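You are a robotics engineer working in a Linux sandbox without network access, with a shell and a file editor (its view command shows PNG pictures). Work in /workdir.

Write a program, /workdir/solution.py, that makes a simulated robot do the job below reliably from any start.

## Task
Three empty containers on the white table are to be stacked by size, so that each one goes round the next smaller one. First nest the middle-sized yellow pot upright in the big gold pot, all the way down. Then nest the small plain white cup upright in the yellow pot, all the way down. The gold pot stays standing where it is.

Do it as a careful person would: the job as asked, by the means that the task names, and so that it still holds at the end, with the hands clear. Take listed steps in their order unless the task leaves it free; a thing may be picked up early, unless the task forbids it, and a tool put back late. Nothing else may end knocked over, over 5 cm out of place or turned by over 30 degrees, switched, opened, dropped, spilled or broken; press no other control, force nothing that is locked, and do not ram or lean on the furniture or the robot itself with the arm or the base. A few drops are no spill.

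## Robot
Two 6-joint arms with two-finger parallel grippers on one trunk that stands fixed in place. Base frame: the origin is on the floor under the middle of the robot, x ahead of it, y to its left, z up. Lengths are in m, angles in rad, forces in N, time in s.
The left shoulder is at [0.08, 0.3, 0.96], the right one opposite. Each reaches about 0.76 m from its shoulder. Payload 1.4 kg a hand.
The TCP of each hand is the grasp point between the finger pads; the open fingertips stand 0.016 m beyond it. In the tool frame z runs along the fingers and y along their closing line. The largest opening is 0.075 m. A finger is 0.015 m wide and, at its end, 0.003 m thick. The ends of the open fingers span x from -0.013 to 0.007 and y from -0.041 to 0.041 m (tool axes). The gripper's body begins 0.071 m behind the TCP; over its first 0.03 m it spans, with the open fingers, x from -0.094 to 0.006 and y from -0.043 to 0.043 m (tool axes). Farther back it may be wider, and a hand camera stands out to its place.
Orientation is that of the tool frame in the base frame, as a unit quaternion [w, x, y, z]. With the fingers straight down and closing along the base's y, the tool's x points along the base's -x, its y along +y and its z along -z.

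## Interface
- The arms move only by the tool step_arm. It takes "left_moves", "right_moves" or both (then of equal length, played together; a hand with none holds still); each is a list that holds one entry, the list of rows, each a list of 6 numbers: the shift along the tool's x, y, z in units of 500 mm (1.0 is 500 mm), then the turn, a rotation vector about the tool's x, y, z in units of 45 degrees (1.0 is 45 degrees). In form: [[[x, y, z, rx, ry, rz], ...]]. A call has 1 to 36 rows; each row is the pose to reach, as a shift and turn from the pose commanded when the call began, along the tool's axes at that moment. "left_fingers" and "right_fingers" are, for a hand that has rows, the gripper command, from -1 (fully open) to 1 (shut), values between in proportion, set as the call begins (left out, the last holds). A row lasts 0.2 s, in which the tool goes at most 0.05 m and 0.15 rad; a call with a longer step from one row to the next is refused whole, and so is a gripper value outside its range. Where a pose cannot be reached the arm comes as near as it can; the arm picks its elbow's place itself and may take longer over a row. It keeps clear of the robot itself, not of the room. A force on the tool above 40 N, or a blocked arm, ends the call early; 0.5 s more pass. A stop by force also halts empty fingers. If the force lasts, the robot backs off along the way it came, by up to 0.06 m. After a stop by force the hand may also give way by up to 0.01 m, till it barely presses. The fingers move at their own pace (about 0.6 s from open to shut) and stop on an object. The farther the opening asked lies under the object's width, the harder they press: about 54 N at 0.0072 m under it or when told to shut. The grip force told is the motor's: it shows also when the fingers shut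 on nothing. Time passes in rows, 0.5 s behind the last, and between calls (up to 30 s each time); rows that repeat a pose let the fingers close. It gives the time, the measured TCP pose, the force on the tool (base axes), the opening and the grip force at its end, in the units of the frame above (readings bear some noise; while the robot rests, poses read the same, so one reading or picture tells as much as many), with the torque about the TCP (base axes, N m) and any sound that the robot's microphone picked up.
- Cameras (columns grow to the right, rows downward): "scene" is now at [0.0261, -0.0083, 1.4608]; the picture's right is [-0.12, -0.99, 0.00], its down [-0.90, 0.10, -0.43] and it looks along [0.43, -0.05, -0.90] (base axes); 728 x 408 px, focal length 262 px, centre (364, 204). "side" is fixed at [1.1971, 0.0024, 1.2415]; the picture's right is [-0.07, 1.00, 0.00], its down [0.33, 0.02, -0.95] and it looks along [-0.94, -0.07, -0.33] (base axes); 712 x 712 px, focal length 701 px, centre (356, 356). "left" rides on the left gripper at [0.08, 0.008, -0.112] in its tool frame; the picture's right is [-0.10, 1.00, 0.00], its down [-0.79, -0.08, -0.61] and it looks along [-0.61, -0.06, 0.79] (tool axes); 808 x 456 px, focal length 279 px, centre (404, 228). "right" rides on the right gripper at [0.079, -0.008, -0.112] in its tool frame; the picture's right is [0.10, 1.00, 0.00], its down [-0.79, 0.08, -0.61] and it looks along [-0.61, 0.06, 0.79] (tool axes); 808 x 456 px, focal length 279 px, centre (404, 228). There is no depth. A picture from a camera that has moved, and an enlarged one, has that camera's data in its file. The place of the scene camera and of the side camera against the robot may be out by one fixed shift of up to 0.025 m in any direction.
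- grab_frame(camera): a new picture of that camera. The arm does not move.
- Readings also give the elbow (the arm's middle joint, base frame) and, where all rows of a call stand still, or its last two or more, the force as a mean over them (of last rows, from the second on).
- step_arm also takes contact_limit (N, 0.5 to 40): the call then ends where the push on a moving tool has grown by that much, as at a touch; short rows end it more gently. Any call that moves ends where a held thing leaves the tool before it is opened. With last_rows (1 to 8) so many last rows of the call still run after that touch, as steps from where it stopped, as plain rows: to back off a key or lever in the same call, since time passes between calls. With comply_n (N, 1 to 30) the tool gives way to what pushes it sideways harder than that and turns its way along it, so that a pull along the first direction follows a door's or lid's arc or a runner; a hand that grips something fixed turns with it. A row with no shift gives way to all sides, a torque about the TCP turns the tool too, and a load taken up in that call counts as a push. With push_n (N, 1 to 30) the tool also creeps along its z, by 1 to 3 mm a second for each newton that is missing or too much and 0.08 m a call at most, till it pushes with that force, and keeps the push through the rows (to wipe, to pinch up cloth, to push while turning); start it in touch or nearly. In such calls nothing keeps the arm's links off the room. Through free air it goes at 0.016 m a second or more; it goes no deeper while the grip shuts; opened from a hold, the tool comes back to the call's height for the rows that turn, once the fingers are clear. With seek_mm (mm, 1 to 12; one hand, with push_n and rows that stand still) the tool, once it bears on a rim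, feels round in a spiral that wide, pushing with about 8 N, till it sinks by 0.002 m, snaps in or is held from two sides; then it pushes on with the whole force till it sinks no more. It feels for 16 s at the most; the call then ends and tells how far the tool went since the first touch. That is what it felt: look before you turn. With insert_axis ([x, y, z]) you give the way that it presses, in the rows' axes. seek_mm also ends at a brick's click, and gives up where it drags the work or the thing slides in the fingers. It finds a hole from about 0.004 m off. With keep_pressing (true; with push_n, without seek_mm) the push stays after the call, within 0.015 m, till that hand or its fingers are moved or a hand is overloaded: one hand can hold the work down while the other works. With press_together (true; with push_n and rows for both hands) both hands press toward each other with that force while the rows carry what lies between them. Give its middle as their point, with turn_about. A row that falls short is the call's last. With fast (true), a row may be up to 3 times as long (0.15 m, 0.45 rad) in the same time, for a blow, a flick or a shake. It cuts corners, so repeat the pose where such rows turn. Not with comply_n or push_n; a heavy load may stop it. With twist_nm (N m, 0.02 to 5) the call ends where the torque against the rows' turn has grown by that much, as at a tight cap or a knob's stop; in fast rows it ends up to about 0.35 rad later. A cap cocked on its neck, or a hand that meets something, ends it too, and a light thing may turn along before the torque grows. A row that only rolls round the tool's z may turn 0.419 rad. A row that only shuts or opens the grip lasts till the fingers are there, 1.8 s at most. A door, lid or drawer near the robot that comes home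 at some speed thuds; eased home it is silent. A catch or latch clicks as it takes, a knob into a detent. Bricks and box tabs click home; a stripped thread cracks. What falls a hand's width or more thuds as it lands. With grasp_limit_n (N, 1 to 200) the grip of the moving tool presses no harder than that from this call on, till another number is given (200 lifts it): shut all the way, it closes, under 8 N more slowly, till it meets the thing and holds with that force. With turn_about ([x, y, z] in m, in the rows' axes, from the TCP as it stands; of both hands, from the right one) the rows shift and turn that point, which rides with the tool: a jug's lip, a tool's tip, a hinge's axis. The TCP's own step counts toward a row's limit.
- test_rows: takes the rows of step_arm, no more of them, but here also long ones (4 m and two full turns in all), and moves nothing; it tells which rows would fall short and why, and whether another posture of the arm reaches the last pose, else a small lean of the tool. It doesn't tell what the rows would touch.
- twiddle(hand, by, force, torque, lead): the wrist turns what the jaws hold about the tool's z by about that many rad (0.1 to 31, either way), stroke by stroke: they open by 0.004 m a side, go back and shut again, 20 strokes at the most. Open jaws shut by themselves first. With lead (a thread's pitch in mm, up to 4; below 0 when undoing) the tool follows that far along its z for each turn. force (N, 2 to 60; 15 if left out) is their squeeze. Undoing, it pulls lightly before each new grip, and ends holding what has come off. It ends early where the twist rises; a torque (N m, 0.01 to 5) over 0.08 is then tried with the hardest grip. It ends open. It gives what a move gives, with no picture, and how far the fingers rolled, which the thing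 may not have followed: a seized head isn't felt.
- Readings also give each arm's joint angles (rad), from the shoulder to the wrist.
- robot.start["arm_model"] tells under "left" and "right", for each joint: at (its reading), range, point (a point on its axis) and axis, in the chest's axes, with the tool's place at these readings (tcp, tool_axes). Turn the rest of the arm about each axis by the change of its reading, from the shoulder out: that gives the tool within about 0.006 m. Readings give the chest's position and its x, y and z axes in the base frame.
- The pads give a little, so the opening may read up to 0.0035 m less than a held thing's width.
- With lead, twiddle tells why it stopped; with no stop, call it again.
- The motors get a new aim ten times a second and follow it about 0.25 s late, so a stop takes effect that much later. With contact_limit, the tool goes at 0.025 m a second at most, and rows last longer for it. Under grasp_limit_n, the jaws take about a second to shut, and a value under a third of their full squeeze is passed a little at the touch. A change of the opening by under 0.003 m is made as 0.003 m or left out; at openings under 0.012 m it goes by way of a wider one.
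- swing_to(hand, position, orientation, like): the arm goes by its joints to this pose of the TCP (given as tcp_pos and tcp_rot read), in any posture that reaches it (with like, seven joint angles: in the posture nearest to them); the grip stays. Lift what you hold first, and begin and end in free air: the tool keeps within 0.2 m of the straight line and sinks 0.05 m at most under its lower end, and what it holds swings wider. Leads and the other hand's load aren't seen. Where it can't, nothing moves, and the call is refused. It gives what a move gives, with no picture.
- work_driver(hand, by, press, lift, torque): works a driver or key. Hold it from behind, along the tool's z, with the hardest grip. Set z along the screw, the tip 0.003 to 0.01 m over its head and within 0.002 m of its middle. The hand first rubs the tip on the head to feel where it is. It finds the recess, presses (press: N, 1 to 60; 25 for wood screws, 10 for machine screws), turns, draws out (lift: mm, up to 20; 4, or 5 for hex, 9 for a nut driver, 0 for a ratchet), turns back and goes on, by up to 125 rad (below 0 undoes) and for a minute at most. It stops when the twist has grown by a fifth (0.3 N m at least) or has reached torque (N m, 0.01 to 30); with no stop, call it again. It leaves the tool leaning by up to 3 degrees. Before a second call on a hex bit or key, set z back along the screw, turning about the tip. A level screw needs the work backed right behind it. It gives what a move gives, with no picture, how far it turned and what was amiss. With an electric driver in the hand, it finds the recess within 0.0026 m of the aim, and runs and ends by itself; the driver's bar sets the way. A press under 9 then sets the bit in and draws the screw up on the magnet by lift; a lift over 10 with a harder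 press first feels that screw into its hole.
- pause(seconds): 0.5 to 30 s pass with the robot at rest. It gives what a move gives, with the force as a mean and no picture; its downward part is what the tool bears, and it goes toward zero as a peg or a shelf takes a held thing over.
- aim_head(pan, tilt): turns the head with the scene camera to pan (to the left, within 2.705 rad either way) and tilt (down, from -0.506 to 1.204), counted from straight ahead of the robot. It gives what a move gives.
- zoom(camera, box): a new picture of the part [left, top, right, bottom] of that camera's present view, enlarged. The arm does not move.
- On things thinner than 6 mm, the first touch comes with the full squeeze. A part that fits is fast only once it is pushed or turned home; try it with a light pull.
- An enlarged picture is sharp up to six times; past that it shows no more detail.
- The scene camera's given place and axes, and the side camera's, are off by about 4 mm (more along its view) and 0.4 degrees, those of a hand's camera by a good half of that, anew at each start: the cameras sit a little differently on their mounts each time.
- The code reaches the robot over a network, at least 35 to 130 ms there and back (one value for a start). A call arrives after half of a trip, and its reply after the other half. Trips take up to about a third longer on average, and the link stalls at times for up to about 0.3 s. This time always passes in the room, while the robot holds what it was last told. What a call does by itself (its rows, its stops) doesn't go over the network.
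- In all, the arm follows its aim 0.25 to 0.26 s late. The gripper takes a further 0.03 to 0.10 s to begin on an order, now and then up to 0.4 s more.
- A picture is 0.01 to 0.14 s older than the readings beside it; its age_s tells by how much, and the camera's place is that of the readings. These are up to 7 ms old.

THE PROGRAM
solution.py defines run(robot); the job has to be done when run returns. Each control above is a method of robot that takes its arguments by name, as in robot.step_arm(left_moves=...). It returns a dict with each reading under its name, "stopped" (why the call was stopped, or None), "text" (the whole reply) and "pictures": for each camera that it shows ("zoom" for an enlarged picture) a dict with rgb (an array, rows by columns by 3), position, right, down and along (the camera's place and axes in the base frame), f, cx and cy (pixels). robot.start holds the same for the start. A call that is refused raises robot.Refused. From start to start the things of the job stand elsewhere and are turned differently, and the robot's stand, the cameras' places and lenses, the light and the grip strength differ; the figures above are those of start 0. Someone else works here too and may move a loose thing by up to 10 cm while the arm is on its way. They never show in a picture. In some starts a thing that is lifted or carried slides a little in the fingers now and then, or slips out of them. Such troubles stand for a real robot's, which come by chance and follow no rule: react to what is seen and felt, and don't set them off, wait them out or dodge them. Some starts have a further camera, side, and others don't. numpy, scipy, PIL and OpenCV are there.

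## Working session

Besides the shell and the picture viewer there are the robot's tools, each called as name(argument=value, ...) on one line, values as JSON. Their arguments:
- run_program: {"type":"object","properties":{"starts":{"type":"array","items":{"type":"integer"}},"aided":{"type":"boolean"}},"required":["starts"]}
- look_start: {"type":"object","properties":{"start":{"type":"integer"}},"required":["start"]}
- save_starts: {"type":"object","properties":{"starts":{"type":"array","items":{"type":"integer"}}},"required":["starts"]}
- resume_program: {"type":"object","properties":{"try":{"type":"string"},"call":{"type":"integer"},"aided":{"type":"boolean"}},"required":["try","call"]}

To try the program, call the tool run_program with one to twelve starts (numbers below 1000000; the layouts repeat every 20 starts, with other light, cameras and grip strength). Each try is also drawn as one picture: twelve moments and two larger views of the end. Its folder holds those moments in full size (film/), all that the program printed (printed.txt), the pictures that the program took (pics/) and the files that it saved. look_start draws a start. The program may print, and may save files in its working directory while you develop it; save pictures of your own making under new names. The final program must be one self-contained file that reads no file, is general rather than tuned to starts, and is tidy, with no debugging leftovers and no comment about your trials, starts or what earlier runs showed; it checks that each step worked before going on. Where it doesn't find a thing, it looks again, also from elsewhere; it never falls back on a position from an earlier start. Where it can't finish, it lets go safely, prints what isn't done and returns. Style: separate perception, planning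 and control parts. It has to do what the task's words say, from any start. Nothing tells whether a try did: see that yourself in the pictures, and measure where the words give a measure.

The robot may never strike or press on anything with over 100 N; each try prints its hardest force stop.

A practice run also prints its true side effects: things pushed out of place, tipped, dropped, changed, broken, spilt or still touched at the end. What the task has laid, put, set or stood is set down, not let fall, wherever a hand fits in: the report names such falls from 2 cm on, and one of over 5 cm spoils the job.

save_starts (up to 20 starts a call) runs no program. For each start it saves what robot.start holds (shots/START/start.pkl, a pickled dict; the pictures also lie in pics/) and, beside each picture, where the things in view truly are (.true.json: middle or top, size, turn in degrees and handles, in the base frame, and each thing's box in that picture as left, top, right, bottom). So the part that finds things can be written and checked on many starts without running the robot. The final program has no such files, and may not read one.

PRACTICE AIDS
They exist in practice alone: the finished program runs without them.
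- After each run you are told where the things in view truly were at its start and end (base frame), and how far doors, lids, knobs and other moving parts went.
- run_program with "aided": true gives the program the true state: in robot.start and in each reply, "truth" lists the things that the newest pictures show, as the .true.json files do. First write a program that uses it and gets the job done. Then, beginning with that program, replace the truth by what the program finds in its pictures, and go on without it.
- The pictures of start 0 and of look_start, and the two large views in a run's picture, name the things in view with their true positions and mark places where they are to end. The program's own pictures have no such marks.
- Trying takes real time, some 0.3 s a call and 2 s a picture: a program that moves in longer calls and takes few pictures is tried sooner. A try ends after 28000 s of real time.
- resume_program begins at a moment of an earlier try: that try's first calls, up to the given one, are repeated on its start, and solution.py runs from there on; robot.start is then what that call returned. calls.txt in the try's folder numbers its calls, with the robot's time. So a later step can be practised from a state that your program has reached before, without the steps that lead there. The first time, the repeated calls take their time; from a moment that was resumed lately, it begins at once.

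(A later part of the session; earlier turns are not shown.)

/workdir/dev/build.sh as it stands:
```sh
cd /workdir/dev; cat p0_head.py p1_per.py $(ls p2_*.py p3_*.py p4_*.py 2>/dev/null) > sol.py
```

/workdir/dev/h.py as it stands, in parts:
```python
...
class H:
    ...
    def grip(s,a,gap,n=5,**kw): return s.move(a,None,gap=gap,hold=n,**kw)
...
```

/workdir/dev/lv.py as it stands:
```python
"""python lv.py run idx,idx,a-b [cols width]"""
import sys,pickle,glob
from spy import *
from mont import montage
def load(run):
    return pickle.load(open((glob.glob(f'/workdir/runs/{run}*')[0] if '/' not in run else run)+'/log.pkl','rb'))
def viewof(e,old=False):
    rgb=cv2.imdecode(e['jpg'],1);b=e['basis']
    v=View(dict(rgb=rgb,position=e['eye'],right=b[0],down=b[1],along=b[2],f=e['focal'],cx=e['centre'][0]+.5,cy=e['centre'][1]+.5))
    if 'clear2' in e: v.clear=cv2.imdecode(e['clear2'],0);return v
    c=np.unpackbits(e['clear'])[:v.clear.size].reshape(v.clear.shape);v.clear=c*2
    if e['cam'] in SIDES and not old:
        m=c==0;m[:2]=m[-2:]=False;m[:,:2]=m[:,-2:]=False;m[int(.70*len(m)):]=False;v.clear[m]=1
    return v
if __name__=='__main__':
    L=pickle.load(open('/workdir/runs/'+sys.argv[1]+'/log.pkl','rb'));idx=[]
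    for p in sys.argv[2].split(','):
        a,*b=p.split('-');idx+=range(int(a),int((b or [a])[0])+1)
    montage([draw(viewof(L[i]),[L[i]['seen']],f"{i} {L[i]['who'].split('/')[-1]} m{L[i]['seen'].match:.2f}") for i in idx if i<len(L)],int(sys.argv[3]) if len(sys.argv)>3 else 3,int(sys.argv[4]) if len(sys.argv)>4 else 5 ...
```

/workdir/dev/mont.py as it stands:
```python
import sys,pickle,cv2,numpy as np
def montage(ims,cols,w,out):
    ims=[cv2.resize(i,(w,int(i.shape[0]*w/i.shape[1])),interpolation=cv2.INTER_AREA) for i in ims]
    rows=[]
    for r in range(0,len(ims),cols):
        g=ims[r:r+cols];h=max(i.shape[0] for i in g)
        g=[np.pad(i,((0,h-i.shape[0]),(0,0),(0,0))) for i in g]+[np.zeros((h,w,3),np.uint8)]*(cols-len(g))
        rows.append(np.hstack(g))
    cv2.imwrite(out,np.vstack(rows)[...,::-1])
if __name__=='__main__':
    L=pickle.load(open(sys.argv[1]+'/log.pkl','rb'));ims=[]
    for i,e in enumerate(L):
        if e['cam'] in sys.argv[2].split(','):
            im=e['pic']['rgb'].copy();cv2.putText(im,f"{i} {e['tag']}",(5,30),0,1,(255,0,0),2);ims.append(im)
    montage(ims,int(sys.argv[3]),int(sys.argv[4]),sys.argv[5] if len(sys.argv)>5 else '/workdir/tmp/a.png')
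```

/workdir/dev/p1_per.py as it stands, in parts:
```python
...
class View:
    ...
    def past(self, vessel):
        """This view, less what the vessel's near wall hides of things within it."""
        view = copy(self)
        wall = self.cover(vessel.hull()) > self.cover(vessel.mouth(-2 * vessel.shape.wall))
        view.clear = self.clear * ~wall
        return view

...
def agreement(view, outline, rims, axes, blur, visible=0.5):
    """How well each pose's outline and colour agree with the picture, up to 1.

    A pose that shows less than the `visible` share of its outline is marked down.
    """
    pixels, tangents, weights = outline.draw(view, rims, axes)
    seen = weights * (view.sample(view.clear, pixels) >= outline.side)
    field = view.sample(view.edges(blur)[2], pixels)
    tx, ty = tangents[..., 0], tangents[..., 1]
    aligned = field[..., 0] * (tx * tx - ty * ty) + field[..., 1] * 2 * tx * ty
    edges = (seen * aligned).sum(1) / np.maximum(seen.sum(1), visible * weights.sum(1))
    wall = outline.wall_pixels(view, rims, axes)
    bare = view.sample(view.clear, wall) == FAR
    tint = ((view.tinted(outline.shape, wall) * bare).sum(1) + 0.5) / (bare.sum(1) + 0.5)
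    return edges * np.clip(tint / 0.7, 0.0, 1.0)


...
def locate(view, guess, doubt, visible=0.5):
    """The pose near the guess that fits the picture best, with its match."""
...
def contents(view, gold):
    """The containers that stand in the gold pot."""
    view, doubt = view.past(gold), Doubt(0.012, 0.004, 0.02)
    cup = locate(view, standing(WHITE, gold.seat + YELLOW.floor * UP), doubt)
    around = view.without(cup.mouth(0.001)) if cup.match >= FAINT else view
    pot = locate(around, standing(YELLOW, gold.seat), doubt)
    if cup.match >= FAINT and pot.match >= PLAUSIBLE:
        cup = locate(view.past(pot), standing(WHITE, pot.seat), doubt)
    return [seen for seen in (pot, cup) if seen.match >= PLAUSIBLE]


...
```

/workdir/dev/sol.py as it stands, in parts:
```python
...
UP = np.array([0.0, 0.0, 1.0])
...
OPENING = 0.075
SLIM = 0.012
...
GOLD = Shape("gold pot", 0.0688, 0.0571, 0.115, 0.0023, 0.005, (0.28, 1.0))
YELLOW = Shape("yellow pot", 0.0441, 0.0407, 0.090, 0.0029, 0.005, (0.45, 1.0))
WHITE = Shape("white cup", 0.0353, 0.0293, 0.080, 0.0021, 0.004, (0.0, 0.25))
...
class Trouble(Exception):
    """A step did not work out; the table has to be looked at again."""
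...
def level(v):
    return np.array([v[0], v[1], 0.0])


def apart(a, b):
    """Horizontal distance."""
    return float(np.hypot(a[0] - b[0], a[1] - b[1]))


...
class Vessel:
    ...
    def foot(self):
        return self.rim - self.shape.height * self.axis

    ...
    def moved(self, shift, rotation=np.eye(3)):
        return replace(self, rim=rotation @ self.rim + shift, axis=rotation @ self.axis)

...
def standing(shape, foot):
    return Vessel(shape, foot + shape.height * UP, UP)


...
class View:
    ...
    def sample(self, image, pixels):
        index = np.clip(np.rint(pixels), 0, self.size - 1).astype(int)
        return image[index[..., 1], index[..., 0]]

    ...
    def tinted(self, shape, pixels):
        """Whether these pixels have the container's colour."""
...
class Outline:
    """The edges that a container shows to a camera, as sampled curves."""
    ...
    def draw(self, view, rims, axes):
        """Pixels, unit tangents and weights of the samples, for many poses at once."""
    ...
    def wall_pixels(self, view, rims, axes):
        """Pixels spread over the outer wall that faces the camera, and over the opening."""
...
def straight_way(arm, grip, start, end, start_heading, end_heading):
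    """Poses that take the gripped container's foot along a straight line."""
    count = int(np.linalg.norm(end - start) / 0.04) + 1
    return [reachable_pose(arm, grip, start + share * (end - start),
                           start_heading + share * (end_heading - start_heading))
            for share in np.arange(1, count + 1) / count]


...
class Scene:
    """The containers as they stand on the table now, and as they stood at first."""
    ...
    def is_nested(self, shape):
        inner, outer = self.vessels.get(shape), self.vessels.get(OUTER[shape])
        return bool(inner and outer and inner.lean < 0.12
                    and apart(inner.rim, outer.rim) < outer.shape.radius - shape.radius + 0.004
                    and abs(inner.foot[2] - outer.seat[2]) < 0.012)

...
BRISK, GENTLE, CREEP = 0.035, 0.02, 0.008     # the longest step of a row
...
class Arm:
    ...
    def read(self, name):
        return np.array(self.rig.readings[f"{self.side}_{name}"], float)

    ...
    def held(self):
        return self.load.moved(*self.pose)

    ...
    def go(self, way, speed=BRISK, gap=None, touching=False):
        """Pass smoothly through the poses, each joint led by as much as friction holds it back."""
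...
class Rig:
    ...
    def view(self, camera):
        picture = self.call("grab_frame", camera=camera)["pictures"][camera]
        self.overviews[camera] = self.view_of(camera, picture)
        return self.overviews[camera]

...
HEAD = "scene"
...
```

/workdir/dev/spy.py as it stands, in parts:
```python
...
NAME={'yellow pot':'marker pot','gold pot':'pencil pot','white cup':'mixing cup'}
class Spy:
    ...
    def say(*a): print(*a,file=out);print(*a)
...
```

run_program(starts=[23,33,38,40,46,48,52,54,55,61,66,69], aided=true)

```text
start 23: the program ran to its end; ended at 166 s after 79 calls; force stops 0; side effects: none; picture: runs/017_start23/film.png
truly, at the start (base frame, m): marker pot middle [0.532, 0.122, 0.805], turned -113.0 degrees; pencil pot middle [0.596, -0.112, 0.818], turned -101.0 degrees; mixing cup middle [0.562, 0.39, 0.8], turned 36.0 degrees
truly, at the end (base frame, m): marker pot middle [0.598, -0.113, 0.81], turned -133.0 degrees; pencil pot middle [0.596, -0.112, 0.818], turned -101.0 degrees; mixing cup middle [0.599, -0.111, 0.81], turned -29.0 degrees
[165s #79] Done: the white cup stands in the yellow pot, and that in the gold pot.
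real 470s | gold pot true [ 596. -112.] z760 tilt0 | yellow pot true [ 598. -113.] z765 tilt0 | white cup true [ 599. -111.] z770 tilt0

start 33: the simulator could not run this start; take another

start 38: the simulator could not run this start; take another

start 40: the program ran to its end; ended at 167 s after 87 calls; force stops 0; side effects: none; picture: runs/017_start40/film.png
truly, at the start (base frame, m): marker pot middle [0.593, 0.047, 0.805], turned 175.0 degrees; pencil pot middle [0.527, -0.248, 0.818], turned 108.0 degrees; mixing cup middle [0.424, 0.256, 0.8], turned 57.0 degrees
truly, at the end (base frame, m): marker pot middle [0.526, -0.247, 0.81], turned 159.0 degrees; pencil pot middle [0.527, -0.248, 0.818], turned 108.0 degrees; mixing cup middle [0.522, -0.246, 0.81], turned -1.0 degrees
[74s #38] Setback: the white cup is not where it was.
[167s #87] Done: the white cup stands in the yellow pot, and that in the gold pot.
real 495s | gold pot true [ 527. -248.] z760 tilt0 | yellow pot true [ 526. -247.] z765 tilt0 | white cup true [ 522. -246.] z770 tilt0

start 46: the program ran to its end; ended at 207 s after 103 calls; force stops 0; side effects: none; picture: runs/017_start46/film.png
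truly, at the start (base frame, m): marker pot middle [0.687, -0.059, 0.805], turned -166.0 degrees; pencil pot middle [0.518, -0.161, 0.818], turned -40.0 degrees; mixing cup middle [0.54, 0.271, 0.8], turned 3.0 degrees
truly, at the end (base frame, m): marker pot middle [0.522, -0.161, 0.81], turned -166.0 degrees; pencil pot middle [0.518, -0.161, 0.818], turned -40.0 degrees; mixing cup middle [0.523, -0.162, 0.81], turned -46.0 degrees
[206s #103] Done: the white cup stands in the yellow pot, and that in the gold pot.
real 590s | gold pot true [ 518. -161.] z760 tilt0 | yellow pot true [ 522. -161.] z765 tilt0 | white cup true [ 523. -162.] z770 tilt0

start 48: the program ran to its end; ended at 149 s after 78 calls; force stops 0; side effects: none; picture: runs/017_start48/film.png
truly, at the start (base frame, m): marker pot middle [0.477, 0.017, 0.805], turned 90.0 degrees; pencil pot middle [0.52, -0.176, 0.818], turned -126.0 degrees; mixing cup middle [0.681, 0.103, 0.8], turned -159.0 degrees
truly, at the end (base frame, m): marker pot middle [0.521, -0.176, 0.81], turned 67.0 degrees; pencil pot middle [0.52, -0.176, 0.818], turned -126.0 degrees; mixing cup middle [0.518, -0.177, 0.81], turned 170.0 degrees
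[148s #78] Done: the white cup stands in the yellow pot, and that in the gold pot.
real 422s | gold pot true [ 520. -176.] z760 tilt0 | yellow pot true [ 521. -176.] z765 tilt0 | white cup true [ 518. -177.] z770 tilt0

start 52: the program ran to its end; ended at 215 s after 108 calls; force stops 0; side effects: none; picture: runs/017_start52/film.png
truly, at the start (base frame, m): marker pot middle [0.615, 0.029, 0.805], turned -118.0 degrees; pencil pot middle [0.475, -0.211, 0.818], turned 79.0 degrees; mixing cup middle [0.5, 0.239, 0.8], turned 117.0 degrees
truly, at the end (base frame, m): marker pot middle [0.478, -0.211, 0.81], turned -148.0 degrees; pencil pot middle [0.475, -0.211, 0.818], turned 79.0 degrees; mixing cup middle [0.478, -0.211, 0.81], turned 70.0 degrees
[118s #59] Setback: the white cup is not where it was.
[214s #108] Done: the white cup stands in the yellow pot, and that in the gold pot.
real 632s | gold pot true [ 475. -211.] z760 tilt0 | yellow pot true [ 478. -211.] z765 tilt0 | white cup true [ 478. -211.] z770 tilt0

start 54: the program ran to its end; ended at 211 s after 109 calls; force stops 0; side effects: none; picture: runs/017_start54/film.png
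truly, at the start (base frame, m): marker pot middle [0.53, 0.067, 0.805], turned -60.0 degrees; pencil pot middle [0.578, -0.108, 0.818], turned -147.0 degrees; mixing cup middle [0.453, 0.335, 0.8], turned -176.0 degrees; desk mat middle [0.73, 0.54, 0.761], turned -90.0 degrees
truly, at the end (base frame, m): marker pot middle [0.581, -0.109, 0.81], turned -81.0 degrees; pencil pot middle [0.578, -0.108, 0.818], turned -147.0 degrees; mixing cup middle [0.581, -0.109, 0.81], turned 109.0 degrees
[111s #58] Setback: the white cup is not where it was.
[210s #109] Done: the white cup stands in the yellow pot, and that in the gold pot.
real 603s | gold pot true [ 578. -108.] z760 tilt0 | yellow pot true [ 581. -109.] z765 tilt0 | white cup true [ 581. -109.] z770 tilt0

start 55: the program ran to its end; ended at 128 s after 72 calls; force stops 0; side effects: none; picture: runs/017_start55/film.png
truly, at the start (base frame, m): marker pot middle [0.483, 0.222, 0.805], turned 109.0 degrees; pencil pot middle [0.534, 0.026, 0.818], turned 61.0 degrees; mixing cup middle [0.524, 0.462, 0.8], turned 69.0 degrees
truly, at the end (base frame, m): marker pot middle [0.533, 0.027, 0.81], turned 89.0 degrees; pencil pot middle [0.534, 0.026, 0.818], turned 61.0 degrees; mixing cup middle [0.534, 0.028, 0.81], turned 17.0 degrees
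[128s #72] Done: the white cup stands in the yellow pot, and that in the gold pot.
real 335s | gold pot true [534.  26.] z760 tilt0 | yellow pot true [533.  27.] z765 tilt0 | white cup true [534.  28.] z770 tilt0

start 61: the program ran to its end; ended at 182 s after 89 calls; force stops 0; side effects: none; picture: runs/017_start61/film.png
truly, at the start (base frame, m): marker pot middle [0.577, 0.032, 0.805], turned 89.0 degrees; pencil pot middle [0.669, -0.169, 0.818], turned -37.0 degrees; mixing cup middle [0.644, 0.164, 0.8], turned 76.0 degrees
truly, at the end (base frame, m): marker pot middle [0.666, -0.172, 0.81], turned 66.0 degrees; pencil pot middle [0.669, -0.169, 0.818], turned -37.0 degrees; mixing cup middle [0.665, -0.171, 0.81], turned 47.0 degrees
[78s #38] Setback: the white cup is not where it was.
[182s #89] Done: the white cup stands in the yellow pot, and that in the gold pot.
real 538s | gold pot true [ 669. -169.] z760 tilt0 | yellow pot true [ 666. -172.] z765 tilt0 | white cup true [ 665. -171.] z770 tilt0

start 66: the program ran to its end; ended at 265 s after 130 calls; force stops 0; side effects: none; picture: runs/017_start66/film.png
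truly, at the start (base frame, m): marker pot middle [0.687, -0.059, 0.805], turned -166.0 degrees; pencil pot middle [0.518, -0.161, 0.818], turned -40.0 degrees; mixing cup middle [0.54, 0.271, 0.8], turned 3.0 degrees
truly, at the end (base frame, m): marker pot middle [0.518, -0.162, 0.81], turned -176.0 degrees; pencil pot middle [0.518, -0.161, 0.818], turned -40.0 degrees; mixing cup middle [0.514, -0.161, 0.81], turned -51.0 degrees
[47s #21] Setback: stopped in row 9 (right hand): the held thing left the tool; the commanded pose is now the measured one.
[163s #79] Setback: the white cup is not where it was.
[264s #130] Done: the white cup stands in the yellow pot, and that in the gold pot.
real 758s | gold pot true [ 518. -161.] z760 tilt0 | yellow pot true [ 518. -162.] z765 tilt0 | white cup true [ 514. -161.] z770 tilt0

start 69: the program ran to its end; ended at 202 s after 99 calls; force stops 0; side effects: none; picture: runs/017_start69/film.png
truly, at the start (base frame, m): marker pot middle [0.527, 0.185, 0.805], turned -70.0 degrees; pencil pot middle [0.604, -0.094, 0.818], turned 117.0 degrees; mixing cup middle [0.433, 0.316, 0.8], turned -178.0 degrees
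truly, at the end (base frame, m): marker pot middle [0.61, -0.093, 0.81], turned -97.0 degrees; pencil pot middle [0.604, -0.094, 0.818], turned 117.0 degrees; mixing cup middle [0.609, -0.093, 0.81], turned 137.0 degrees
[201s #99] Done: the white cup stands in the yellow pot, and that in the gold pot.
real 568s | gold pot true [604. -94.] z760 tilt0 | yellow pot true [610. -93.] z765 tilt0 | white cup true [609. -93.] z770 tilt0
```

```bash
cd /workdir; sed -n 5,40p runs/017_start66/dbg.txt | cut -c1-220; cd dev; cat > t23.py <<'E'
from lv import *
import collections
S=collections.defaultdict(list)
for d in sorted(sum([glob.glob(f'/workdir/runs/{p}_*') for p in sys.argv[1:]],[])):
    for i,e in enumerate(pickle.load(open(d+'/log.pkl','rb'))):
        if 'contents' in e['who'] and e['seen'].match<.42:
            S['absent '+e['guess'].shape.name].append((-e['seen'].match,d[-3:],i));continue
        S[e['who']+' '+e['guess'].shape.name+(' H' if e['cam'] in SIDES else '')].append((e['seen'].match,d[-3:],i))
for k,v in sorted(S.items()):
    v.sort();print(k.ljust(42),len(v),f'med {np.median([x[0] for x in v]):.2f}',' '.join(f'{m:.2f}@{s}:{i}' for m,s,i in v[:6]))
E
python t23.py 017
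```

```text
  [0] #7 scenez search/find_standing gold pot m0.92 d[-1.9  3.  -7.1] a0.2 mid[ 506.3 -169. ] z753 lean0.2 | true [ 518. -161.] z760 tilt0
  [1] #7 scenez search/contents white cup m0.04 d[-37.7 -16.2  -1.8] a0.3 mid[ 468.2 -185.2] z761 lean0.3 | true [540. 271.] z760 tilt0
  [2] #7 scenez search/contents yellow pot m0.07 d[17.8 10.7  1.1] a0.3 mid[ 524.1 -158.1] z759 lean0.3 | true [687. -59.] z760 tilt0
  [3] #8 scenez search/find_standing yellow pot m0.96 d[-1.  -1.1 -0.9] a0.3 mid[675.2 -69.1] z752 lean0.3 | true [687. -59.] z760 tilt0
  [4] #9 scenez search/find_standing white cup m0.77 d[-4.5 -2.9  4.6] a0.8 mid[528.  257.4] z757 lean0.8 | true [540. 271.] z760 tilt0
PLAN yellow pot right tilt54 pinchTrue nestsFalse h783 foot[510.8  18.7 752.9] c1.2
  #10 t24.1 right fetch at[619.4 -38.5 938. ] err[ 0.2 -1.  -2.9] [-0.   0.6 -0.4] gap0.0119 F[-8.3 -4.8 -2.3] off[0. 0. 0.] tw[0. 0. 0.]
  [5] #11 right fetch/sight yellow pot m0.96 d[ 9.2 14.   3.8] a2.3 mid[683.3 -53.6] z756 lean2.3 | true [687. -59.] z760 tilt0
PLAN yellow pot right tilt60 pinchTrue nestsFalse h783 foot[510.8  18.7 752.9] c1.4
  #12 t30.6 right settle at[668.  -28.3 867.7] err[-0.6  1.3 -2.3] [-0.   0.3  0.3] gap0.0297 F[4.  2.6 1.8] off[-10.9 -10.8  -5.7] tw[ 1.3 -0.8 -1.7]
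  [6] #13 right fetch/sight yellow pot m0.83 d[ 1.7 -2.3  1.1] a0.1 mid[676.8 -71.4] z753 lean0.1 | true [687. -59.] z760 tilt0
  #14 t33.2 right settle at[669.5 -29.2 838.3] err[0.9 0.4 3.2] [-0.1 -0.3 -0. ] gap0.0297 F[-0.1 -0.3  1.5] off[-12.6  -8.5  -6.8] tw[ 1.3 -0.7 -1.8]
  #15 t35.0 right settle at[668.5 -29.4 833.3] err[-0.1  0.2 -1.8] [ 0.3 -0.1  0.4] gap0.0297 F[0.4 1.4 2. ] off[-12.6  -8.5  -6.8] tw[ 1.3 -0.7 -1.8]
  [7] #16 right fetch/sight yellow pot m0.95 d[ 0.6 -0.2 -1.2] a0.2 mid[675.7 -69.2] z751 lean0.2 | true [687. -59.] z760 tilt0
  #18 t40.5 right settle at[661.4 -31.8 844.6] err[ -7.2  -2.3 -20.5] [-1.   2.8  0.1] gap0.0073 F[-0.6 -0.8 -4.1] off[-13.2  -8.3  -5.6] tw[ 1.3 -0.5 -1.8]
  #19 t42.3 right settle at[671.  -28.7 871.9] err[2.4 0.8 6.8] [ 0.4 -1.  -0.3] gap0.0073 F[ 7.1  3.4 -1.9] off[-13.2  -8.3  -5.6] tw[ 1.3 -0.5 -1.8]
  [8] #20 right check_load/find_load yellow pot m0.89 d[-3.5  1.6 -0.1] a2.1 mid[673.8 -64.9] z789 lean2.4 | true [685. -56.] z793 tilt2
  [9] #20 right check_load/find_load yellow pot m0.92 d[-4.7  2.2 -0.3] a1.9 mid[672.7 -64.5] z789 lean2.3 | true [685. -56.] z793 tilt2
PLAN yellow pot right tilt60 pinchTrue nestsFalse h783 foot[510.8  18.7 752.9] c0.0
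   !! #21 stopped in row 9 (right hand): the held thing left the tool; the commanded pose is now the measured one []
  #21 t47.3 right carry at[584.   14.1 873.3] err[ 92.3 -37.3   8.6] [  0.8  -1.3 -13.2] gap0.0 F[ 0.4  0.2 -0.1] off[-13.2  -8.3  -5.6] tw[ 1.3 -0.5 -1.8]
[47s #21] Setback: stopped in row 9 (right hand): the held thing left the tool; the commanded pose is now the measured one.
  #22 t49.3 right park at[584.1  13.9 946. ] err[ 0.1 -0.2 -1.9] [ 0. -0.  0.] gap0.0 F[-0.2 -0.2 -2.4] off[-13.2  -8.3  -5.6] tw[ 1.3 -0.5 -1.8]
  #23 t54.1 right park at[ 318.3 -326.2 1053.5] err[-0.3 -0.1  3.5] [ 0.1 -0.7  0.1] gap0.0119 F[ 0.4  1.8 -1.2] off[-13.2  -8.3  -5.6] tw[ 1.3 -0.5 -1.8]
  [10] #26 scenez search/find_standing gold pot m0.92 d[-1.8  3.  -7.1] a0.2 mid[ 506.4 -169. ] z753 lean0.2 | true [ 518. -161.] z760 tilt0
  [11] #26 scenez search/contents white cup m0.05 d[-38.2 -16.2  -2. ] a0.4 mid[ 467.8 -185.3] z761 lean0.4 | true [540. 271.] z760 tilt0
  [12] #26 scenez search/contents yellow pot m0.05 d[18.4 10.5  1.1] a0.1 mid[ 524.4 -158.4] z759 lean0.1 | true [645.  -8.] z760 tilt0
  [13] #27 scenez search/find_standing yellow pot m0.96 d[-3.4  1.6  0.2] a0.3 mid[632.9 -18.2] z753 lean0.3 | true [645.  -8.] z760 tilt0
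  [14] #28 scenez search/find_standing white cup m0.77 d[-4.3 -2.9  4.4] a0.8 mid[528.1 257.5] z757 lean0.8 | true [540. 271.] z760 tilt0
PLAN yellow pot left tilt48 pinchTrue nestsFalse h783 foot[510.8  18.7 752.9] c0.9
  #29 t66.2 left fetch at[596.4  35.1 936.9] err[-0.7  0.1 -4. ] [-0.1  0.8  0.4] gap0.0119 F[-5.7  3.3 -0.7] off[0. 0. 0.] tw[0. 0. 0.]
  [15] #30 left fetch/sight yellow pot m0.93 d[ 6.3 14.5 -3.5] a2.8 mid[636.8  -3.5] z750 lean2.8 | true [645.  -8.] z760 tilt0
PLAN yellow pot left tilt54 pinchTrue nestsFalse h783 foot[510.8  18.7 752.9] c1.0
  #31 t72.5 left settle at[653.8  17.4 874.8] err[1.7 0.7 3.7] [-0.2 -0.4 -0.1] gap0.0301 F[-0.4 -0.6  2.9] off[-11.  -13.8   1.1] tw[-0.3 -2.8  0.3]
  [16] #32 left fetch/sight yellow pot m0.92 d[1.8 4.1 1.7] a1.6 mid[634.2 -15.5] z755 lean1.6 | true [645.  -8.] z760 tilt0
  #33 t75.4 left settle at[651.8  16.6 834.9] err[-0.3 -0.1 -1.2] [0.3 0.1 0.2] gap0.0301 F[ 0.9 -0.4  2. ] off[-13.  -18.8   0.3] tw[-1.2 -2.3  1.6]
absent white cup                           40 med -0.03 -0.06@t46:1 -0.05@t66:11 -0.05@t52:1 -0.05@t55:1 -0.04@t66:1 -0.04@t52:14
absent yellow pot                          16 med -0.08 -0.28@t55:37 -0.17@t61:2 -0.15@t54:2 -0.14@t69:15 -0.14@t23:2 -0.14@t52:2
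check_load/find_load white cup H           80 med 0.90 0.73@t61:31 0.74@t61:32 0.77@t61:33 0.78@t61:34 0.79@t48:28 0.79@t48:27
check_load/find_load yellow pot H          58 med 0.95 0.86@t66:20 0.87@t23:8 0.87@t66:18 0.88@t66:19 0.88@t46:11 0.89@t46:9
fetch/sight white cup H                    70 med 0.87 0.02@t52:36 0.09@t66:46 0.09@t61:23 0.16@t54:35 0.23@t40:23 0.66@t48:24
fetch/sight yellow pot H                   45 med 0.96 0.83@t66:6 0.84@t23:7 0.85@t46:7 0.87@t66:17 0.91@t52:7 0.92@t40:7
lower/watch_load white cup                 10 med 0.94 0.10@t48:29 0.26@t61:35 0.84@t23:29 0.89@t66:58 0.94@t52:48 0.94@t40:35
lower/watch_load yellow pot                4 med 0.97 0.06@t46:13 0.96@t52:12 0.97@t69:12 0.97@t66:22
lower/watch_nesting gold pot               60 med 0.94 0.90@t46:27 0.90@t46:59 0.90@t46:61 0.91@t52:25 0.91@t46:31 0.91@t46:29
lower/watch_nesting white cup              30 med 0.95 0.81@t55:34 0.87@t48:42 0.88@t66:72 0.89@t54:61 0.92@t61:48 0.92@t52:65
lower/watch_nesting yellow pot             30 med 0.95 0.92@t55:17 0.92@t52:28 0.92@t66:36 0.93@t48:15 0.93@t61:13 0.93@t54:17
search/contents white cup                  21 med 0.77 0.48@t55:45 0.48@t55:36 0.59@t66:78 0.65@t66:80 0.69@t40:56 0.71@t46:66
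search/contents yellow pot                 35 med 0.96 0.56@t55:46 0.90@t46:48 0.93@t46:35 0.94@t61:55 0.94@t66:43 0.95@t46:67
search/find_standing gold pot              51 med 0.94 0.91@t66:23 0.91@t52:0 0.91@t66:59 0.91@t52:13 0.92@t66:10 0.92@t46:14
search/find_standing white cup             51 med 0.89 0.16@t55:43 0.22@t66:62 0.27@t54:39 0.27@t55:40 0.28@t55:41 0.31@t55:42
search/find_standing yellow pot            17 med 0.97 0.54@t55:39 0.64@t55:38 0.96@t66:3 0.96@t66:13 0.96@t55:3 0.97@t46:17
```

```bash
cd /workdir; grep "\[3[5-9]\]\|\[4[0-9]\]" runs/017_start55/dbg.txt | cut -c1-200; grep "\[7[7-9]\]\|\[8[0-9]\]" runs/017_start66/dbg.txt | cut -c1-200; cd dev; python - <<'E'
from lv import *
ims=[]
for r,i in (('017_start55',36),('017_start55',37),('017_start55',45),('017_start55',46),('017_start66',78),('017_start66',4)):
    e=load(r)[i];v=viewof(e);ims.append(draw(v,[e['seen']],f"{r[-2:]} {i} m{e['seen'].match:.2f}"))
montage(ims,3,620,'/workdir/tmp/a.png')
E
```

```text
  [35] #57 scenez search/find_standing gold pot m0.94 d[-0.9 -1.4 -4.7] a0.6 mid[522.5  18.7] z755 lean0.6 | true [534.  26.] z760 tilt0
  [36] #57 scenez search/contents white cup m0.48 d[-4.7 -0.2 -0.6] a0.1 mid[518.5  18.4] z765 lean0.1 | true [534.  28.] z770 tilt0
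  [37] #57 scenez search/contents yellow pot m0.28 d[-1.2  0.9  0.1] a0.2 mid[521.7  19.4] z760 lean0.2 | true [533.  27.] z765 tilt0
  [38] #58 scenez search/find_standing yellow pot m0.64 d[-9.3 -0.5  4.4] a0.4 mid[522.4  19.5] z760 lean0.4 | true [533.  27.] z765 tilt0
  [39] #59 scenez search/find_standing yellow pot m0.54 d[35.  -0.7 16.8] a0.6 mid[511.5  19.5] z772 lean0.6 | true [533.  27.] z765 tilt0
  [40] #60 scenez search/find_standing white cup m0.27 d[ 7.3  5.  -4.4] a0.3 mid[ 699.4 -430.8] z751 lean0.3 | true [534.  28.] z770 tilt0
  [41] #61 scenez search/find_standing white cup m0.28 d[ 16.7 -11.1  25.6] a0.2 mid[ 668.8 -415.1] z781 lean0.2 | true [534.  28.] z770 tilt0
  [42] #62 scenez search/find_standing white cup m0.31 d[ 12.8 -13.3  16.7] a0.2 mid[ 624.8 -385.5] z772 lean0.2 | true [534.  28.] z770 tilt0
  [43] #63 scenez search/find_standing white cup m0.16 d[11.3 -1.8  2.5] a0.3 mid[271.5 698.2] z758 lean0.3 | true [534.  28.] z770 tilt0
  [44] #68 scenez search/find_standing gold pot m0.94 d[-1.4  0.8  0.4] a0.6 mid[522.   21.1] z756 lean0.6 | true [534.  26.] z760 tilt0
  [45] #68 scenez search/contents white cup m0.48 d[-5.2 -0.6 -0.8] a0.1 mid[517.4  20.2] z765 lean0.1 | true [534.  28.] z770 tilt0
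  [46] #68 scenez search/contents yellow pot m0.56 d[-0.8  0.9 -0.3] a0.2 mid[521.7  21.6] z760 lean0.2 | true [533.  27.] z765 tilt0
  [47] #68 scenez search/contents white cup m0.74 d[ 1.5  1.7 -0.5] a0.4 mid[522.9  23.2] z765 lean0.4 | true [534.  28.] z770 tilt0
  [77] #130 scenez search/find_standing gold pot m0.92 d[ 6.5 -5.4 -7.1] a0.3 mid[ 506.5 -169.1] z753 lean0.3 | true [ 518. -161.] z760 tilt0
  [78] #130 scenez search/contents white cup m0.59 d[-3.2 -0.6 -1.1] a0.2 mid[ 503.2 -169.8] z762 lean0.2 | true [ 514. -161.] z770 tilt0
  [79] #130 scenez search/contents yellow pot m0.96 d[-0.8 -0.1  0.5] a0.1 mid[ 505.8 -169.5] z758 lean0.1 | true [ 518. -162.] z765 tilt0
  [80] #130 scenez search/contents white cup m0.65 d[-2.8 -0.4 -1.2] a0.1 mid[ 502.9 -169.8] z762 lean0.1 | true [ 514. -161.] z770 tilt0
```

View /workdir/tmp/a.png

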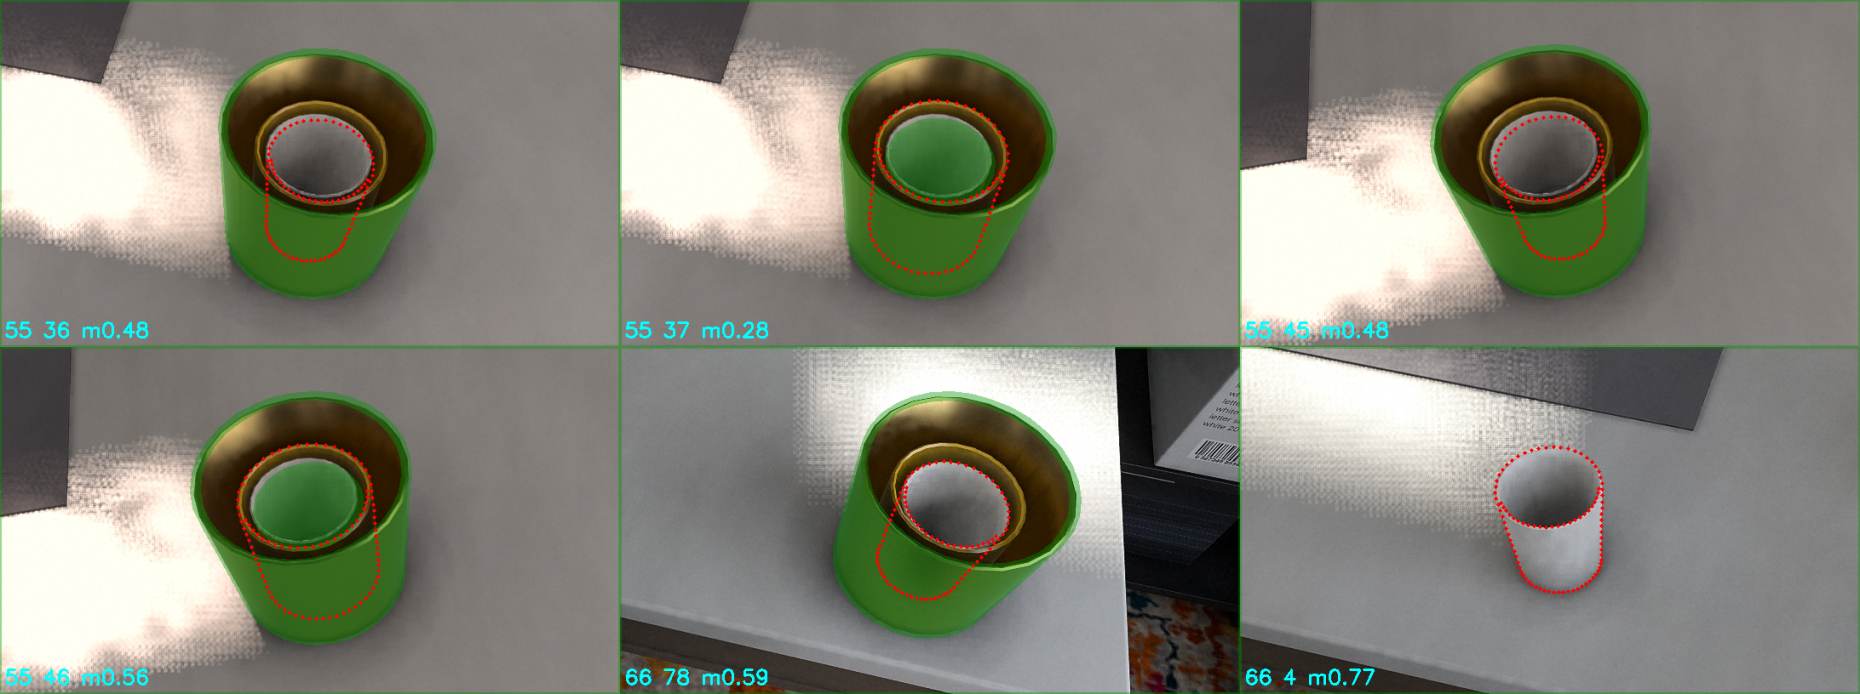

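```bash
cd /workdir/dev; python - <<'E'
from lv import *
np.set_printoptions(precision=2,suppress=True,linewidth=200)
for r,i in (('017_start55',37),('017_start55',46),('017_start55',36),('017_start66',78),('017_start66',80)):
    e=load(r)[i];v=viewof(e);s=e['seen'];o=Outline(s.shape,32)
    w=o.wall_pixels(v,s.rim[None],s.axis[None])[0];b=v.sample(v.clear,w)==2
    px,t,wt=o.draw(v,s.rim[None],s.axis[None]);seen=wt*(v.sample(v.clear,px)>=o.side)
    print(r,i,round(s.match,2),'bare',b.sum(),'tinted',v.tinted(s.shape,w)[b].sum(),'visible share',(seen.sum()/wt.sum()).round(2));print(v.sample(v.hsv,w)[b][:8].T)
E
```

```text
017_start55 37 0.28 bare 2 tinted 0 visible share 0.58
[[20.59 28.06]
 [ 0.07  0.1 ]
 [ 0.63  0.54]]
017_start55 46 0.56 bare 3 tinted 1 visible share 0.58
[[39.68 22.59 26.48]
 [ 0.82  0.07  0.12]
 [ 0.13  0.56  0.52]]
017_start55 36 0.48 bare 11 tinted 5 visible share 0.72
[[40.16 39.92 25.5  29.29 25.82 26.4  24.93 30.4 ]
 [ 0.85  0.89  0.08  0.1   0.08  0.09  0.12  0.09]
 [ 0.13  0.13  0.45  0.38  0.41  0.37  0.29  0.35]]
017_start66 78 0.59 bare 11 tinted 6 visible share 0.72
[[ 44.73  44.58 211.5   13.33  51.63 207.27  37.24  48.95]
 [  0.82   0.88   0.03   0.01   0.04   0.02   0.04   0.05]
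 [  0.09   0.14   0.57   0.46   0.45   0.48   0.29   0.36]]
017_start66 80 0.65 bare 9 tinted 6 visible share 0.4
[[211.5   13.33  51.63 200.77  37.24  45.   344.    55.  ]
 [  0.03   0.01   0.04   0.02   0.04   0.04   0.02   0.02]
 [  0.57   0.46   0.45   0.47   0.29   0.36   0.28   0.25]]
```

```bash
cd /workdir/dev; python - <<'E'
p=open('p1_per.py').read()
p=p.replace("tint = ((view.tinted(outline.shape, wall) * bare).sum(1) + 0.5) / (bare.sum(1) + 0.5)","tint = ((view.tinted(outline.shape, wall) * bare).sum(1) + 2) / (bare.sum(1) + 2)")
p=p.replace("cup = locate(view.past(pot), standing(WHITE, pot.seat), doubt)","cup = locate(view.past(pot), standing(WHITE, pot.seat), doubt, 0.4)")
open('p1_per.py','w').write(p)
E
bash build.sh; cat > t24.py <<'E'
from lv import *
from multiprocessing import Pool
import collections
def one(d):
    out=[]
    for i,e in enumerate(pickle.load(open(d+'/log.pkl','rb'))):
        if 'find_standing' in e['who'] and e['guess'].shape==GOLD and e['seen'].match>.6:
            sol.PLAUSIBLE=.42;g=replace(e['seen'],axis=UP);M=[];loc=sol.locate
            sol.locate=lambda *a,**k:(M.append(loc(*a,**k)),M[-1])[1]
            res=contents(viewof(e),g);sol.locate=loc;T=e['T'];G=np.array(T['pencil pot']['centre'])
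            for sh in (YELLOW,WHITE):
                c=np.array(T[NAME[sh.name]]['centre']);inside=apart(c,G)<.04;v=[m for m in M if m.shape==sh][-1]
                out.append((sh.name,inside,round(v.match,2),d[-11:],i,round(apart(v.middle-g.middle,c-G)*1e3,1) if inside else 0,round((v.foot[2]-g.foot[2])*1e3,1)))
    return out
O=sum(Pool(2).map(one,sorted(sum([glob.glob(f'/workdir/runs/{p}_*') for p in sys.argv[1:]],[])),1),[])
for n in ('yellow pot','white cup'):
    a=sorted([o[2:] for o in O if o[0]==n and o[1]]);b=sorted([o[2:] for o in O if o[0]==n and not o[1]])[::-1]
    print(n,'inside',len(a),a[:4],'maxerr',max(x[3] for x in a),'dz',min(x[4] for x in a),max(x[4] for x in a));print('   absent',len(b),b[:3])
E
time python t24.py 014 017
```

```text
yellow pot inside 77 [(0.79, '017_start55', 44, 0.2, np.float64(4.7)), (0.9, '017_start46', 46, 0.6, np.float64(5.9)), (0.92, '017_start55', 35, 0.4, np.float64(5.1)), (0.93, '017_start46', 33, 0.5, np.float64(5.8))] maxerr 2.1 dz 4.5 6.9
   absent 33 [(0.26, '014_start26', 0, 0, np.float64(6.2)), (0.23, '014_start26', 6, 0, np.float64(5.9)), (0.22, '014_start21', 0, 0, np.float64(5.0))]
white cup inside 22 [(0.81, '017_start55', 44, 0.5, np.float64(9.2)), (0.82, '017_start66', 77, 0.6, np.float64(9.3)), (0.84, '014_start32', 68, 1.7, np.float64(11.8)), (0.84, '014_start39', 62, 0.5, np.float64(9.9))] maxerr 1.7 dz 8.9 11.8
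   absent 88 [(0.13, '014_start32', 50, 0, np.float64(9.8)), (0.12, '017_start48', 30, 0, np.float64(9.4)), (0.12, '017_start48', 18, 0, np.float64(9.7))]
real	0m38.041s
user	1m11.321s
sys	0m3.538s
```

```bash
cd /workdir/dev; cat > x4.py <<'E'
"""dev only: break one part of the program at a time to exercise its fallbacks"""
import os,spy,sol
from spy import *
def hook(job,S,say):
    c=np.array(S.start['truth'][0]['centre']);g=[t for t in S.start['truth'] if t['name']=='pencil pot'][0]['centre']
    n=int(os.getcwd().split('start')[-1]) if 'start' in os.getcwd() else -1
    mode=MODES.get(n);say('mode',mode,os.getcwd())
    if mode=='headless cup':
        se=job.search
        def search(camera,wanted,found):
            se(camera,wanted,found)
            if camera==HEAD and WHITE in found and not Scene(found,[]).is_nested(WHITE): del found[WHITE]
        job.search=search
    if mode=='blind nest':
        cu=job.rig.close_up
        def close_up(camera,point,span=.24):
            v=cu(camera,point,span)
            if span==.27: v.clear=v.clear*0
            return v
        job.rig.close_up=close_up
    if mode=='never nests':
        lo=job.lower
        def lower(leg):
            if leg.nests and leg.grip.shape==WHITE: raise Trouble('test')
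            lo(leg)
        job.lower=lower
    if mode=='wrong gold':
        ca=job.carry;done=[]
        def carry(leg):
            ca(leg)
        pl=job.plan
        def plan(ways,origin,direct=True):
            sh=ways[0][2].shape
            if len(ways)==1 and sh not in done:
                done.append(sh);V={k:(v.moved(np.array([-.03,.05,0])) if apart(v.rim,job.scene.vessels[GOLD].rim)<.04 else v) for k,v in job.scene.vessels.items()};job.scene=replace(job.scene,vessels=V)
            return pl(ways,origin,direct)
        job.plan=plan
    if mode=='caught':
        lg=job.let_go
        def let_go(leg):
            f=leg.arm.fingers;k=[0]
            def fingers(gap):
                k[0]+=1
                if k[0]>2: f(gap)
            leg.arm.fingers=fingers
            try: lg(leg)
            finally: del leg.arm.fingers
        job.let_go=let_go
    if mode=='drop':
        ca=job.carry;done=[]
        def carry(leg):
            if leg.grip.shape==WHITE and not done:
                done.append(1);a=leg.arm;f=a.held.foot;a.go(straight_way(a,a.load,f,level(f)+job.scene.clear_height*UP,a.heading,a.heading),GENTLE);a.fingers(SLIM);a.fingers(OPENING)
            ca(leg)
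        job.carry=carry
MODES={44:'headless cup',50:'headless cup',47:'blind nest',41:'blind nest',42:'never nests',56:'wrong gold',57:'caught',35:'drop',62:'drop'}
def run(robot): spy.run(robot,hook)
E
cat > /workdir/solution.py <<'E'
import sys; sys.path.insert(0,'/workdir/dev'); import x4
def run(robot): x4.run(robot)
E
grep -c "" ../runs/017_start55/dbg.txt; ls ../runs/017_start55
```

```text
85
calls.txt
dbg.txt
film
film.png
log.pkl
moves.pkl
pics
printed.txt
solution.py
```

run_program(starts=[57], aided=true)

```text
start 57: the program ran to its end; ended at 173 s after 93 calls; force stops 0; side effects: none; picture: runs/018_start57/film.png
truly, at the start (base frame, m): marker pot middle [0.61, -0.034, 0.805], turned -32.0 degrees; pencil pot middle [0.408, -0.199, 0.818], turned 151.0 degrees; mixing cup middle [0.501, 0.277, 0.8], turned 21.0 degrees; desk mat middle [0.73, 0.39, 0.761], turned -90.0 degrees
truly, at the end (base frame, m): marker pot middle [0.406, -0.202, 0.81], turned -42.0 degrees; pencil pot middle [0.408, -0.199, 0.818], turned 151.0 degrees; mixing cup middle [0.407, -0.201, 0.81], turned -27.0 degrees
mode caught /workdir/runs/018_start57
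[73s #40] Setback: the white cup is not where it was.
[172s #93] Done: the white cup stands in the yellow pot, and that in the gold pot.
real 497s | gold pot true [ 408. -199.] z760 tilt0 | yellow pot true [ 406. -202.] z765 tilt0 | white cup true [ 407. -201.] z770 tilt0
```

run_program(starts=[44,50,47,41,42,56,35,62], aided=true)

```text
start 44: the program ran to its end; ended at 173 s after 110 calls; force stops 0; side effects: none; picture: runs/019_start44/film.png
truly, at the start (base frame, m): marker pot middle [0.429, 0.476, 0.805], turned 38.0 degrees; pencil pot middle [0.465, 0.244, 0.818], turned -59.0 degrees; mixing cup middle [0.231, 0.489, 0.8], turned 23.0 degrees; desk mat middle [0.24, 0.933, 0.761], turned -45.0 degrees
truly, at the end (base frame, m): marker pot middle [0.467, 0.244, 0.81], turned 3.0 degrees; pencil pot middle [0.465, 0.244, 0.818], turned -59.0 degrees; mixing cup middle [0.465, 0.242, 0.81], turned -67.0 degrees
mode headless cup /workdir/runs/019_start44
[172s #110] Done: the white cup stands in the yellow pot, and that in the gold pot.
real 418s | gold pot true [465. 244.] z760 tilt0 | yellow pot true [467. 244.] z765 tilt0 | white cup true [465. 242.] z770 tilt0

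start 50: the program ran to its end; ended at 257 s after 170 calls; force stops 0; side effects: none; picture: runs/019_start50/film.png
truly, at the start (base frame, m): marker pot middle [0.53, 0.074, 0.805], turned -155.0 degrees; pencil pot middle [0.516, -0.115, 0.818], turned -47.0 degrees; mixing cup middle [0.484, 0.211, 0.8], turned 40.0 degrees
truly, at the end (base frame, m): marker pot middle [0.519, -0.116, 0.81], turned -168.0 degrees; pencil pot middle [0.516, -0.115, 0.818], turned -47.0 degrees; mixing cup middle [0.517, -0.116, 0.81], turned 6.0 degrees
mode headless cup /workdir/runs/019_start50
[257s #170] Done: the white cup stands in the yellow pot, and that in the gold pot.
real 648s | gold pot true [ 516. -115.] z760 tilt0 | yellow pot true [ 519. -116.] z765 tilt0 | white cup true [ 517. -116.] z770 tilt0

start 47: the program ran to its end; ended at 120 s after 70 calls; force stops 0; side effects: none; picture: runs/019_start47/film.png
truly, at the start (base frame, m): marker pot middle [0.633, 0.183, 0.805], turned -91.0 degrees; pencil pot middle [0.557, -0.018, 0.818], turned 100.0 degrees; mixing cup middle [0.544, 0.473, 0.8], turned 46.0 degrees
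truly, at the end (base frame, m): marker pot middle [0.554, -0.018, 0.81], turned -109.0 degrees; pencil pot middle [0.557, -0.018, 0.818], turned 100.0 degrees; mixing cup middle [0.556, -0.016, 0.81], turned -19.0 degrees
mode blind nest /workdir/runs/019_start47
[120s #70] Done: the white cup stands in the yellow pot, and that in the gold pot.
real 300s | gold pot true [557. -18.] z760 tilt0 | yellow pot true [554. -18.] z765 tilt0 | white cup true [556. -16.] z770 tilt0

start 41: the program ran to its end; ended at 174 s after 95 calls; force stops 0; side effects: none; picture: runs/019_start41/film.png
truly, at the start (base frame, m): marker pot middle [0.577, 0.032, 0.805], turned 89.0 degrees; pencil pot middle [0.669, -0.169, 0.818], turned -37.0 degrees; mixing cup middle [0.644, 0.164, 0.8], turned 76.0 degrees
truly, at the end (base frame, m): marker pot middle [0.668, -0.172, 0.81], turned 71.0 degrees; pencil pot middle [0.669, -0.169, 0.818], turned -37.0 degrees; mixing cup middle [0.666, -0.172, 0.81], turned 61.0 degrees
mode blind nest /workdir/runs/019_start41
[116s #62] Setback: the white cup is not where it was.
[173s #95] Done: the white cup stands in the yellow pot, and that in the gold pot.
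real 465s | gold pot true [ 669. -169.] z760 tilt0 | yellow pot true [ 668. -172.] z765 tilt0 | white cup true [ 666. -172.] z770 tilt0

start 42: the program ran to its end; ended at 524 s after 256 calls; force stops 0; side effects: none; picture: runs/019_start42/film.png
truly, at the start (base frame, m): marker pot middle [0.517, 0.228, 0.805], turned 168.0 degrees; pencil pot middle [0.612, 0.048, 0.818], turned 164.0 degrees; mixing cup middle [0.428, 0.464, 0.8], turned 119.0 degrees; desk mat middle [0.73, 0.54, 0.761], turned -90.0 degrees
truly, at the end (base frame, m): marker pot middle [0.618, 0.049, 0.81], turned 153.0 degrees; pencil pot middle [0.612, 0.048, 0.818], turned 164.0 degrees; mixing cup middle [0.436, 0.468, 0.8], turned 110.0 degrees
mode never nests /workdir/runs/019_start42
[70s #42] Setback: the white cup is not where it was.
[106s #62] Setback: test.
[161s #90] Setback: test.
[180s #97] Setback: test.
[235s #124] Setback: test.
[255s #131] Setback: test.
[311s #159] Setback: test.
[331s #166] Setback: test.
[386s #193] Setback: test.
[406s #200] Setback: test.
[462s #228] Setback: test.
[482s #235] Setback: test.
[517s #254] Setback: the white cup is not where it was.
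[524s #256] Not done: the white cup was not seen to stand in the yellow pot.
real 1154s | gold pot true [612.  48.] z760 tilt0 | yellow pot true [618.  49.] z765 tilt0 | white cup true [436. 468.] z760 tilt0

start 56: the program ran to its end; ended at 183 s after 110 calls; force stops 0; side effects: none; picture: runs/019_start56/film.png
truly, at the start (base frame, m): marker pot middle [0.45, -0.088, 0.805], turned -72.0 degrees; pencil pot middle [0.544, -0.272, 0.818], turned -129.0 degrees; mixing cup middle [0.598, 0.147, 0.8], turned -160.0 degrees; chair seat middle [0.563, 0.519, 0.552], turned to 0.0 degrees (shut 0.0, open 360.0)
truly, at the end (base frame, m): marker pot middle [0.549, -0.275, 0.81], turned -98.0 degrees; pencil pot middle [0.544, -0.272, 0.818], turned -129.0 degrees; mixing cup middle [0.552, -0.275, 0.81], turned 149.0 degrees
truly, parts that move: chair seat turns from 0 (shut) to 360 (open) degrees: 0 at the start, 0 to 0 on the way, 0 at the end
mode wrong gold /workdir/runs/019_start56
[39s #22] Setback: the gold pot is not where it was.
[182s #110] Done: the white cup stands in the yellow pot, and that in the gold pot.
real 471s | gold pot true [ 544. -272.] z760 tilt0 | yellow pot true [ 549. -275.] z765 tilt0 | white cup true [ 552. -275.] z770 tilt0

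start 35: the program ran to its end; ended at 169 s after 86 calls; force stops 0; side effects: none; picture: runs/019_start35/film.png
truly, at the start (base frame, m): marker pot middle [0.483, 0.222, 0.805], turned 109.0 degrees; pencil pot middle [0.534, 0.026, 0.818], turned 61.0 degrees; mixing cup middle [0.524, 0.462, 0.8], turned 69.0 degrees
truly, at the end (base frame, m): marker pot middle [0.536, 0.025, 0.81], turned 87.0 degrees; pencil pot middle [0.534, 0.026, 0.818], turned 61.0 degrees; mixing cup middle [0.535, 0.025, 0.81], turned 7.0 degrees
mode drop /workdir/runs/019_start35
[68s #37] Setback: the white cup is not where it was.
[111s #57] Setback: the white cup is not in the hand.
[168s #86] Done: the white cup stands in the yellow pot, and that in the gold pot.
real 432s | gold pot true [534.  26.] z760 tilt0 | yellow pot true [536.  25.] z765 tilt0 | white cup true [535.  25.] z770 tilt0

start 62: the program ran to its end; ended at 157 s after 83 calls; force stops 0; side effects: none; picture: runs/019_start62/film.png
truly, at the start (base frame, m): marker pot middle [0.517, 0.228, 0.805], turned 168.0 degrees; pencil pot middle [0.612, 0.048, 0.818], turned 164.0 degrees; mixing cup middle [0.428, 0.464, 0.8], turned 119.0 degrees; desk mat middle [0.73, 0.54, 0.761], turned -90.0 degrees
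truly, at the end (base frame, m): marker pot middle [0.617, 0.049, 0.81], turned 154.0 degrees; pencil pot middle [0.612, 0.048, 0.818], turned 164.0 degrees; mixing cup middle [0.615, 0.049, 0.81], turned 35.0 degrees
mode drop /workdir/runs/019_start62
[63s #35] Setback: the white cup is not where it was.
[101s #54] Setback: the white cup is not in the hand.
[156s #83] Done: the white cup stands in the yellow pot, and that in the gold pot.
real 395s | gold pot true [612.  48.] z760 tilt0 | yellow pot true [617.  49.] z765 tilt0 | white cup true [615.  49.] z770 tilt0
```

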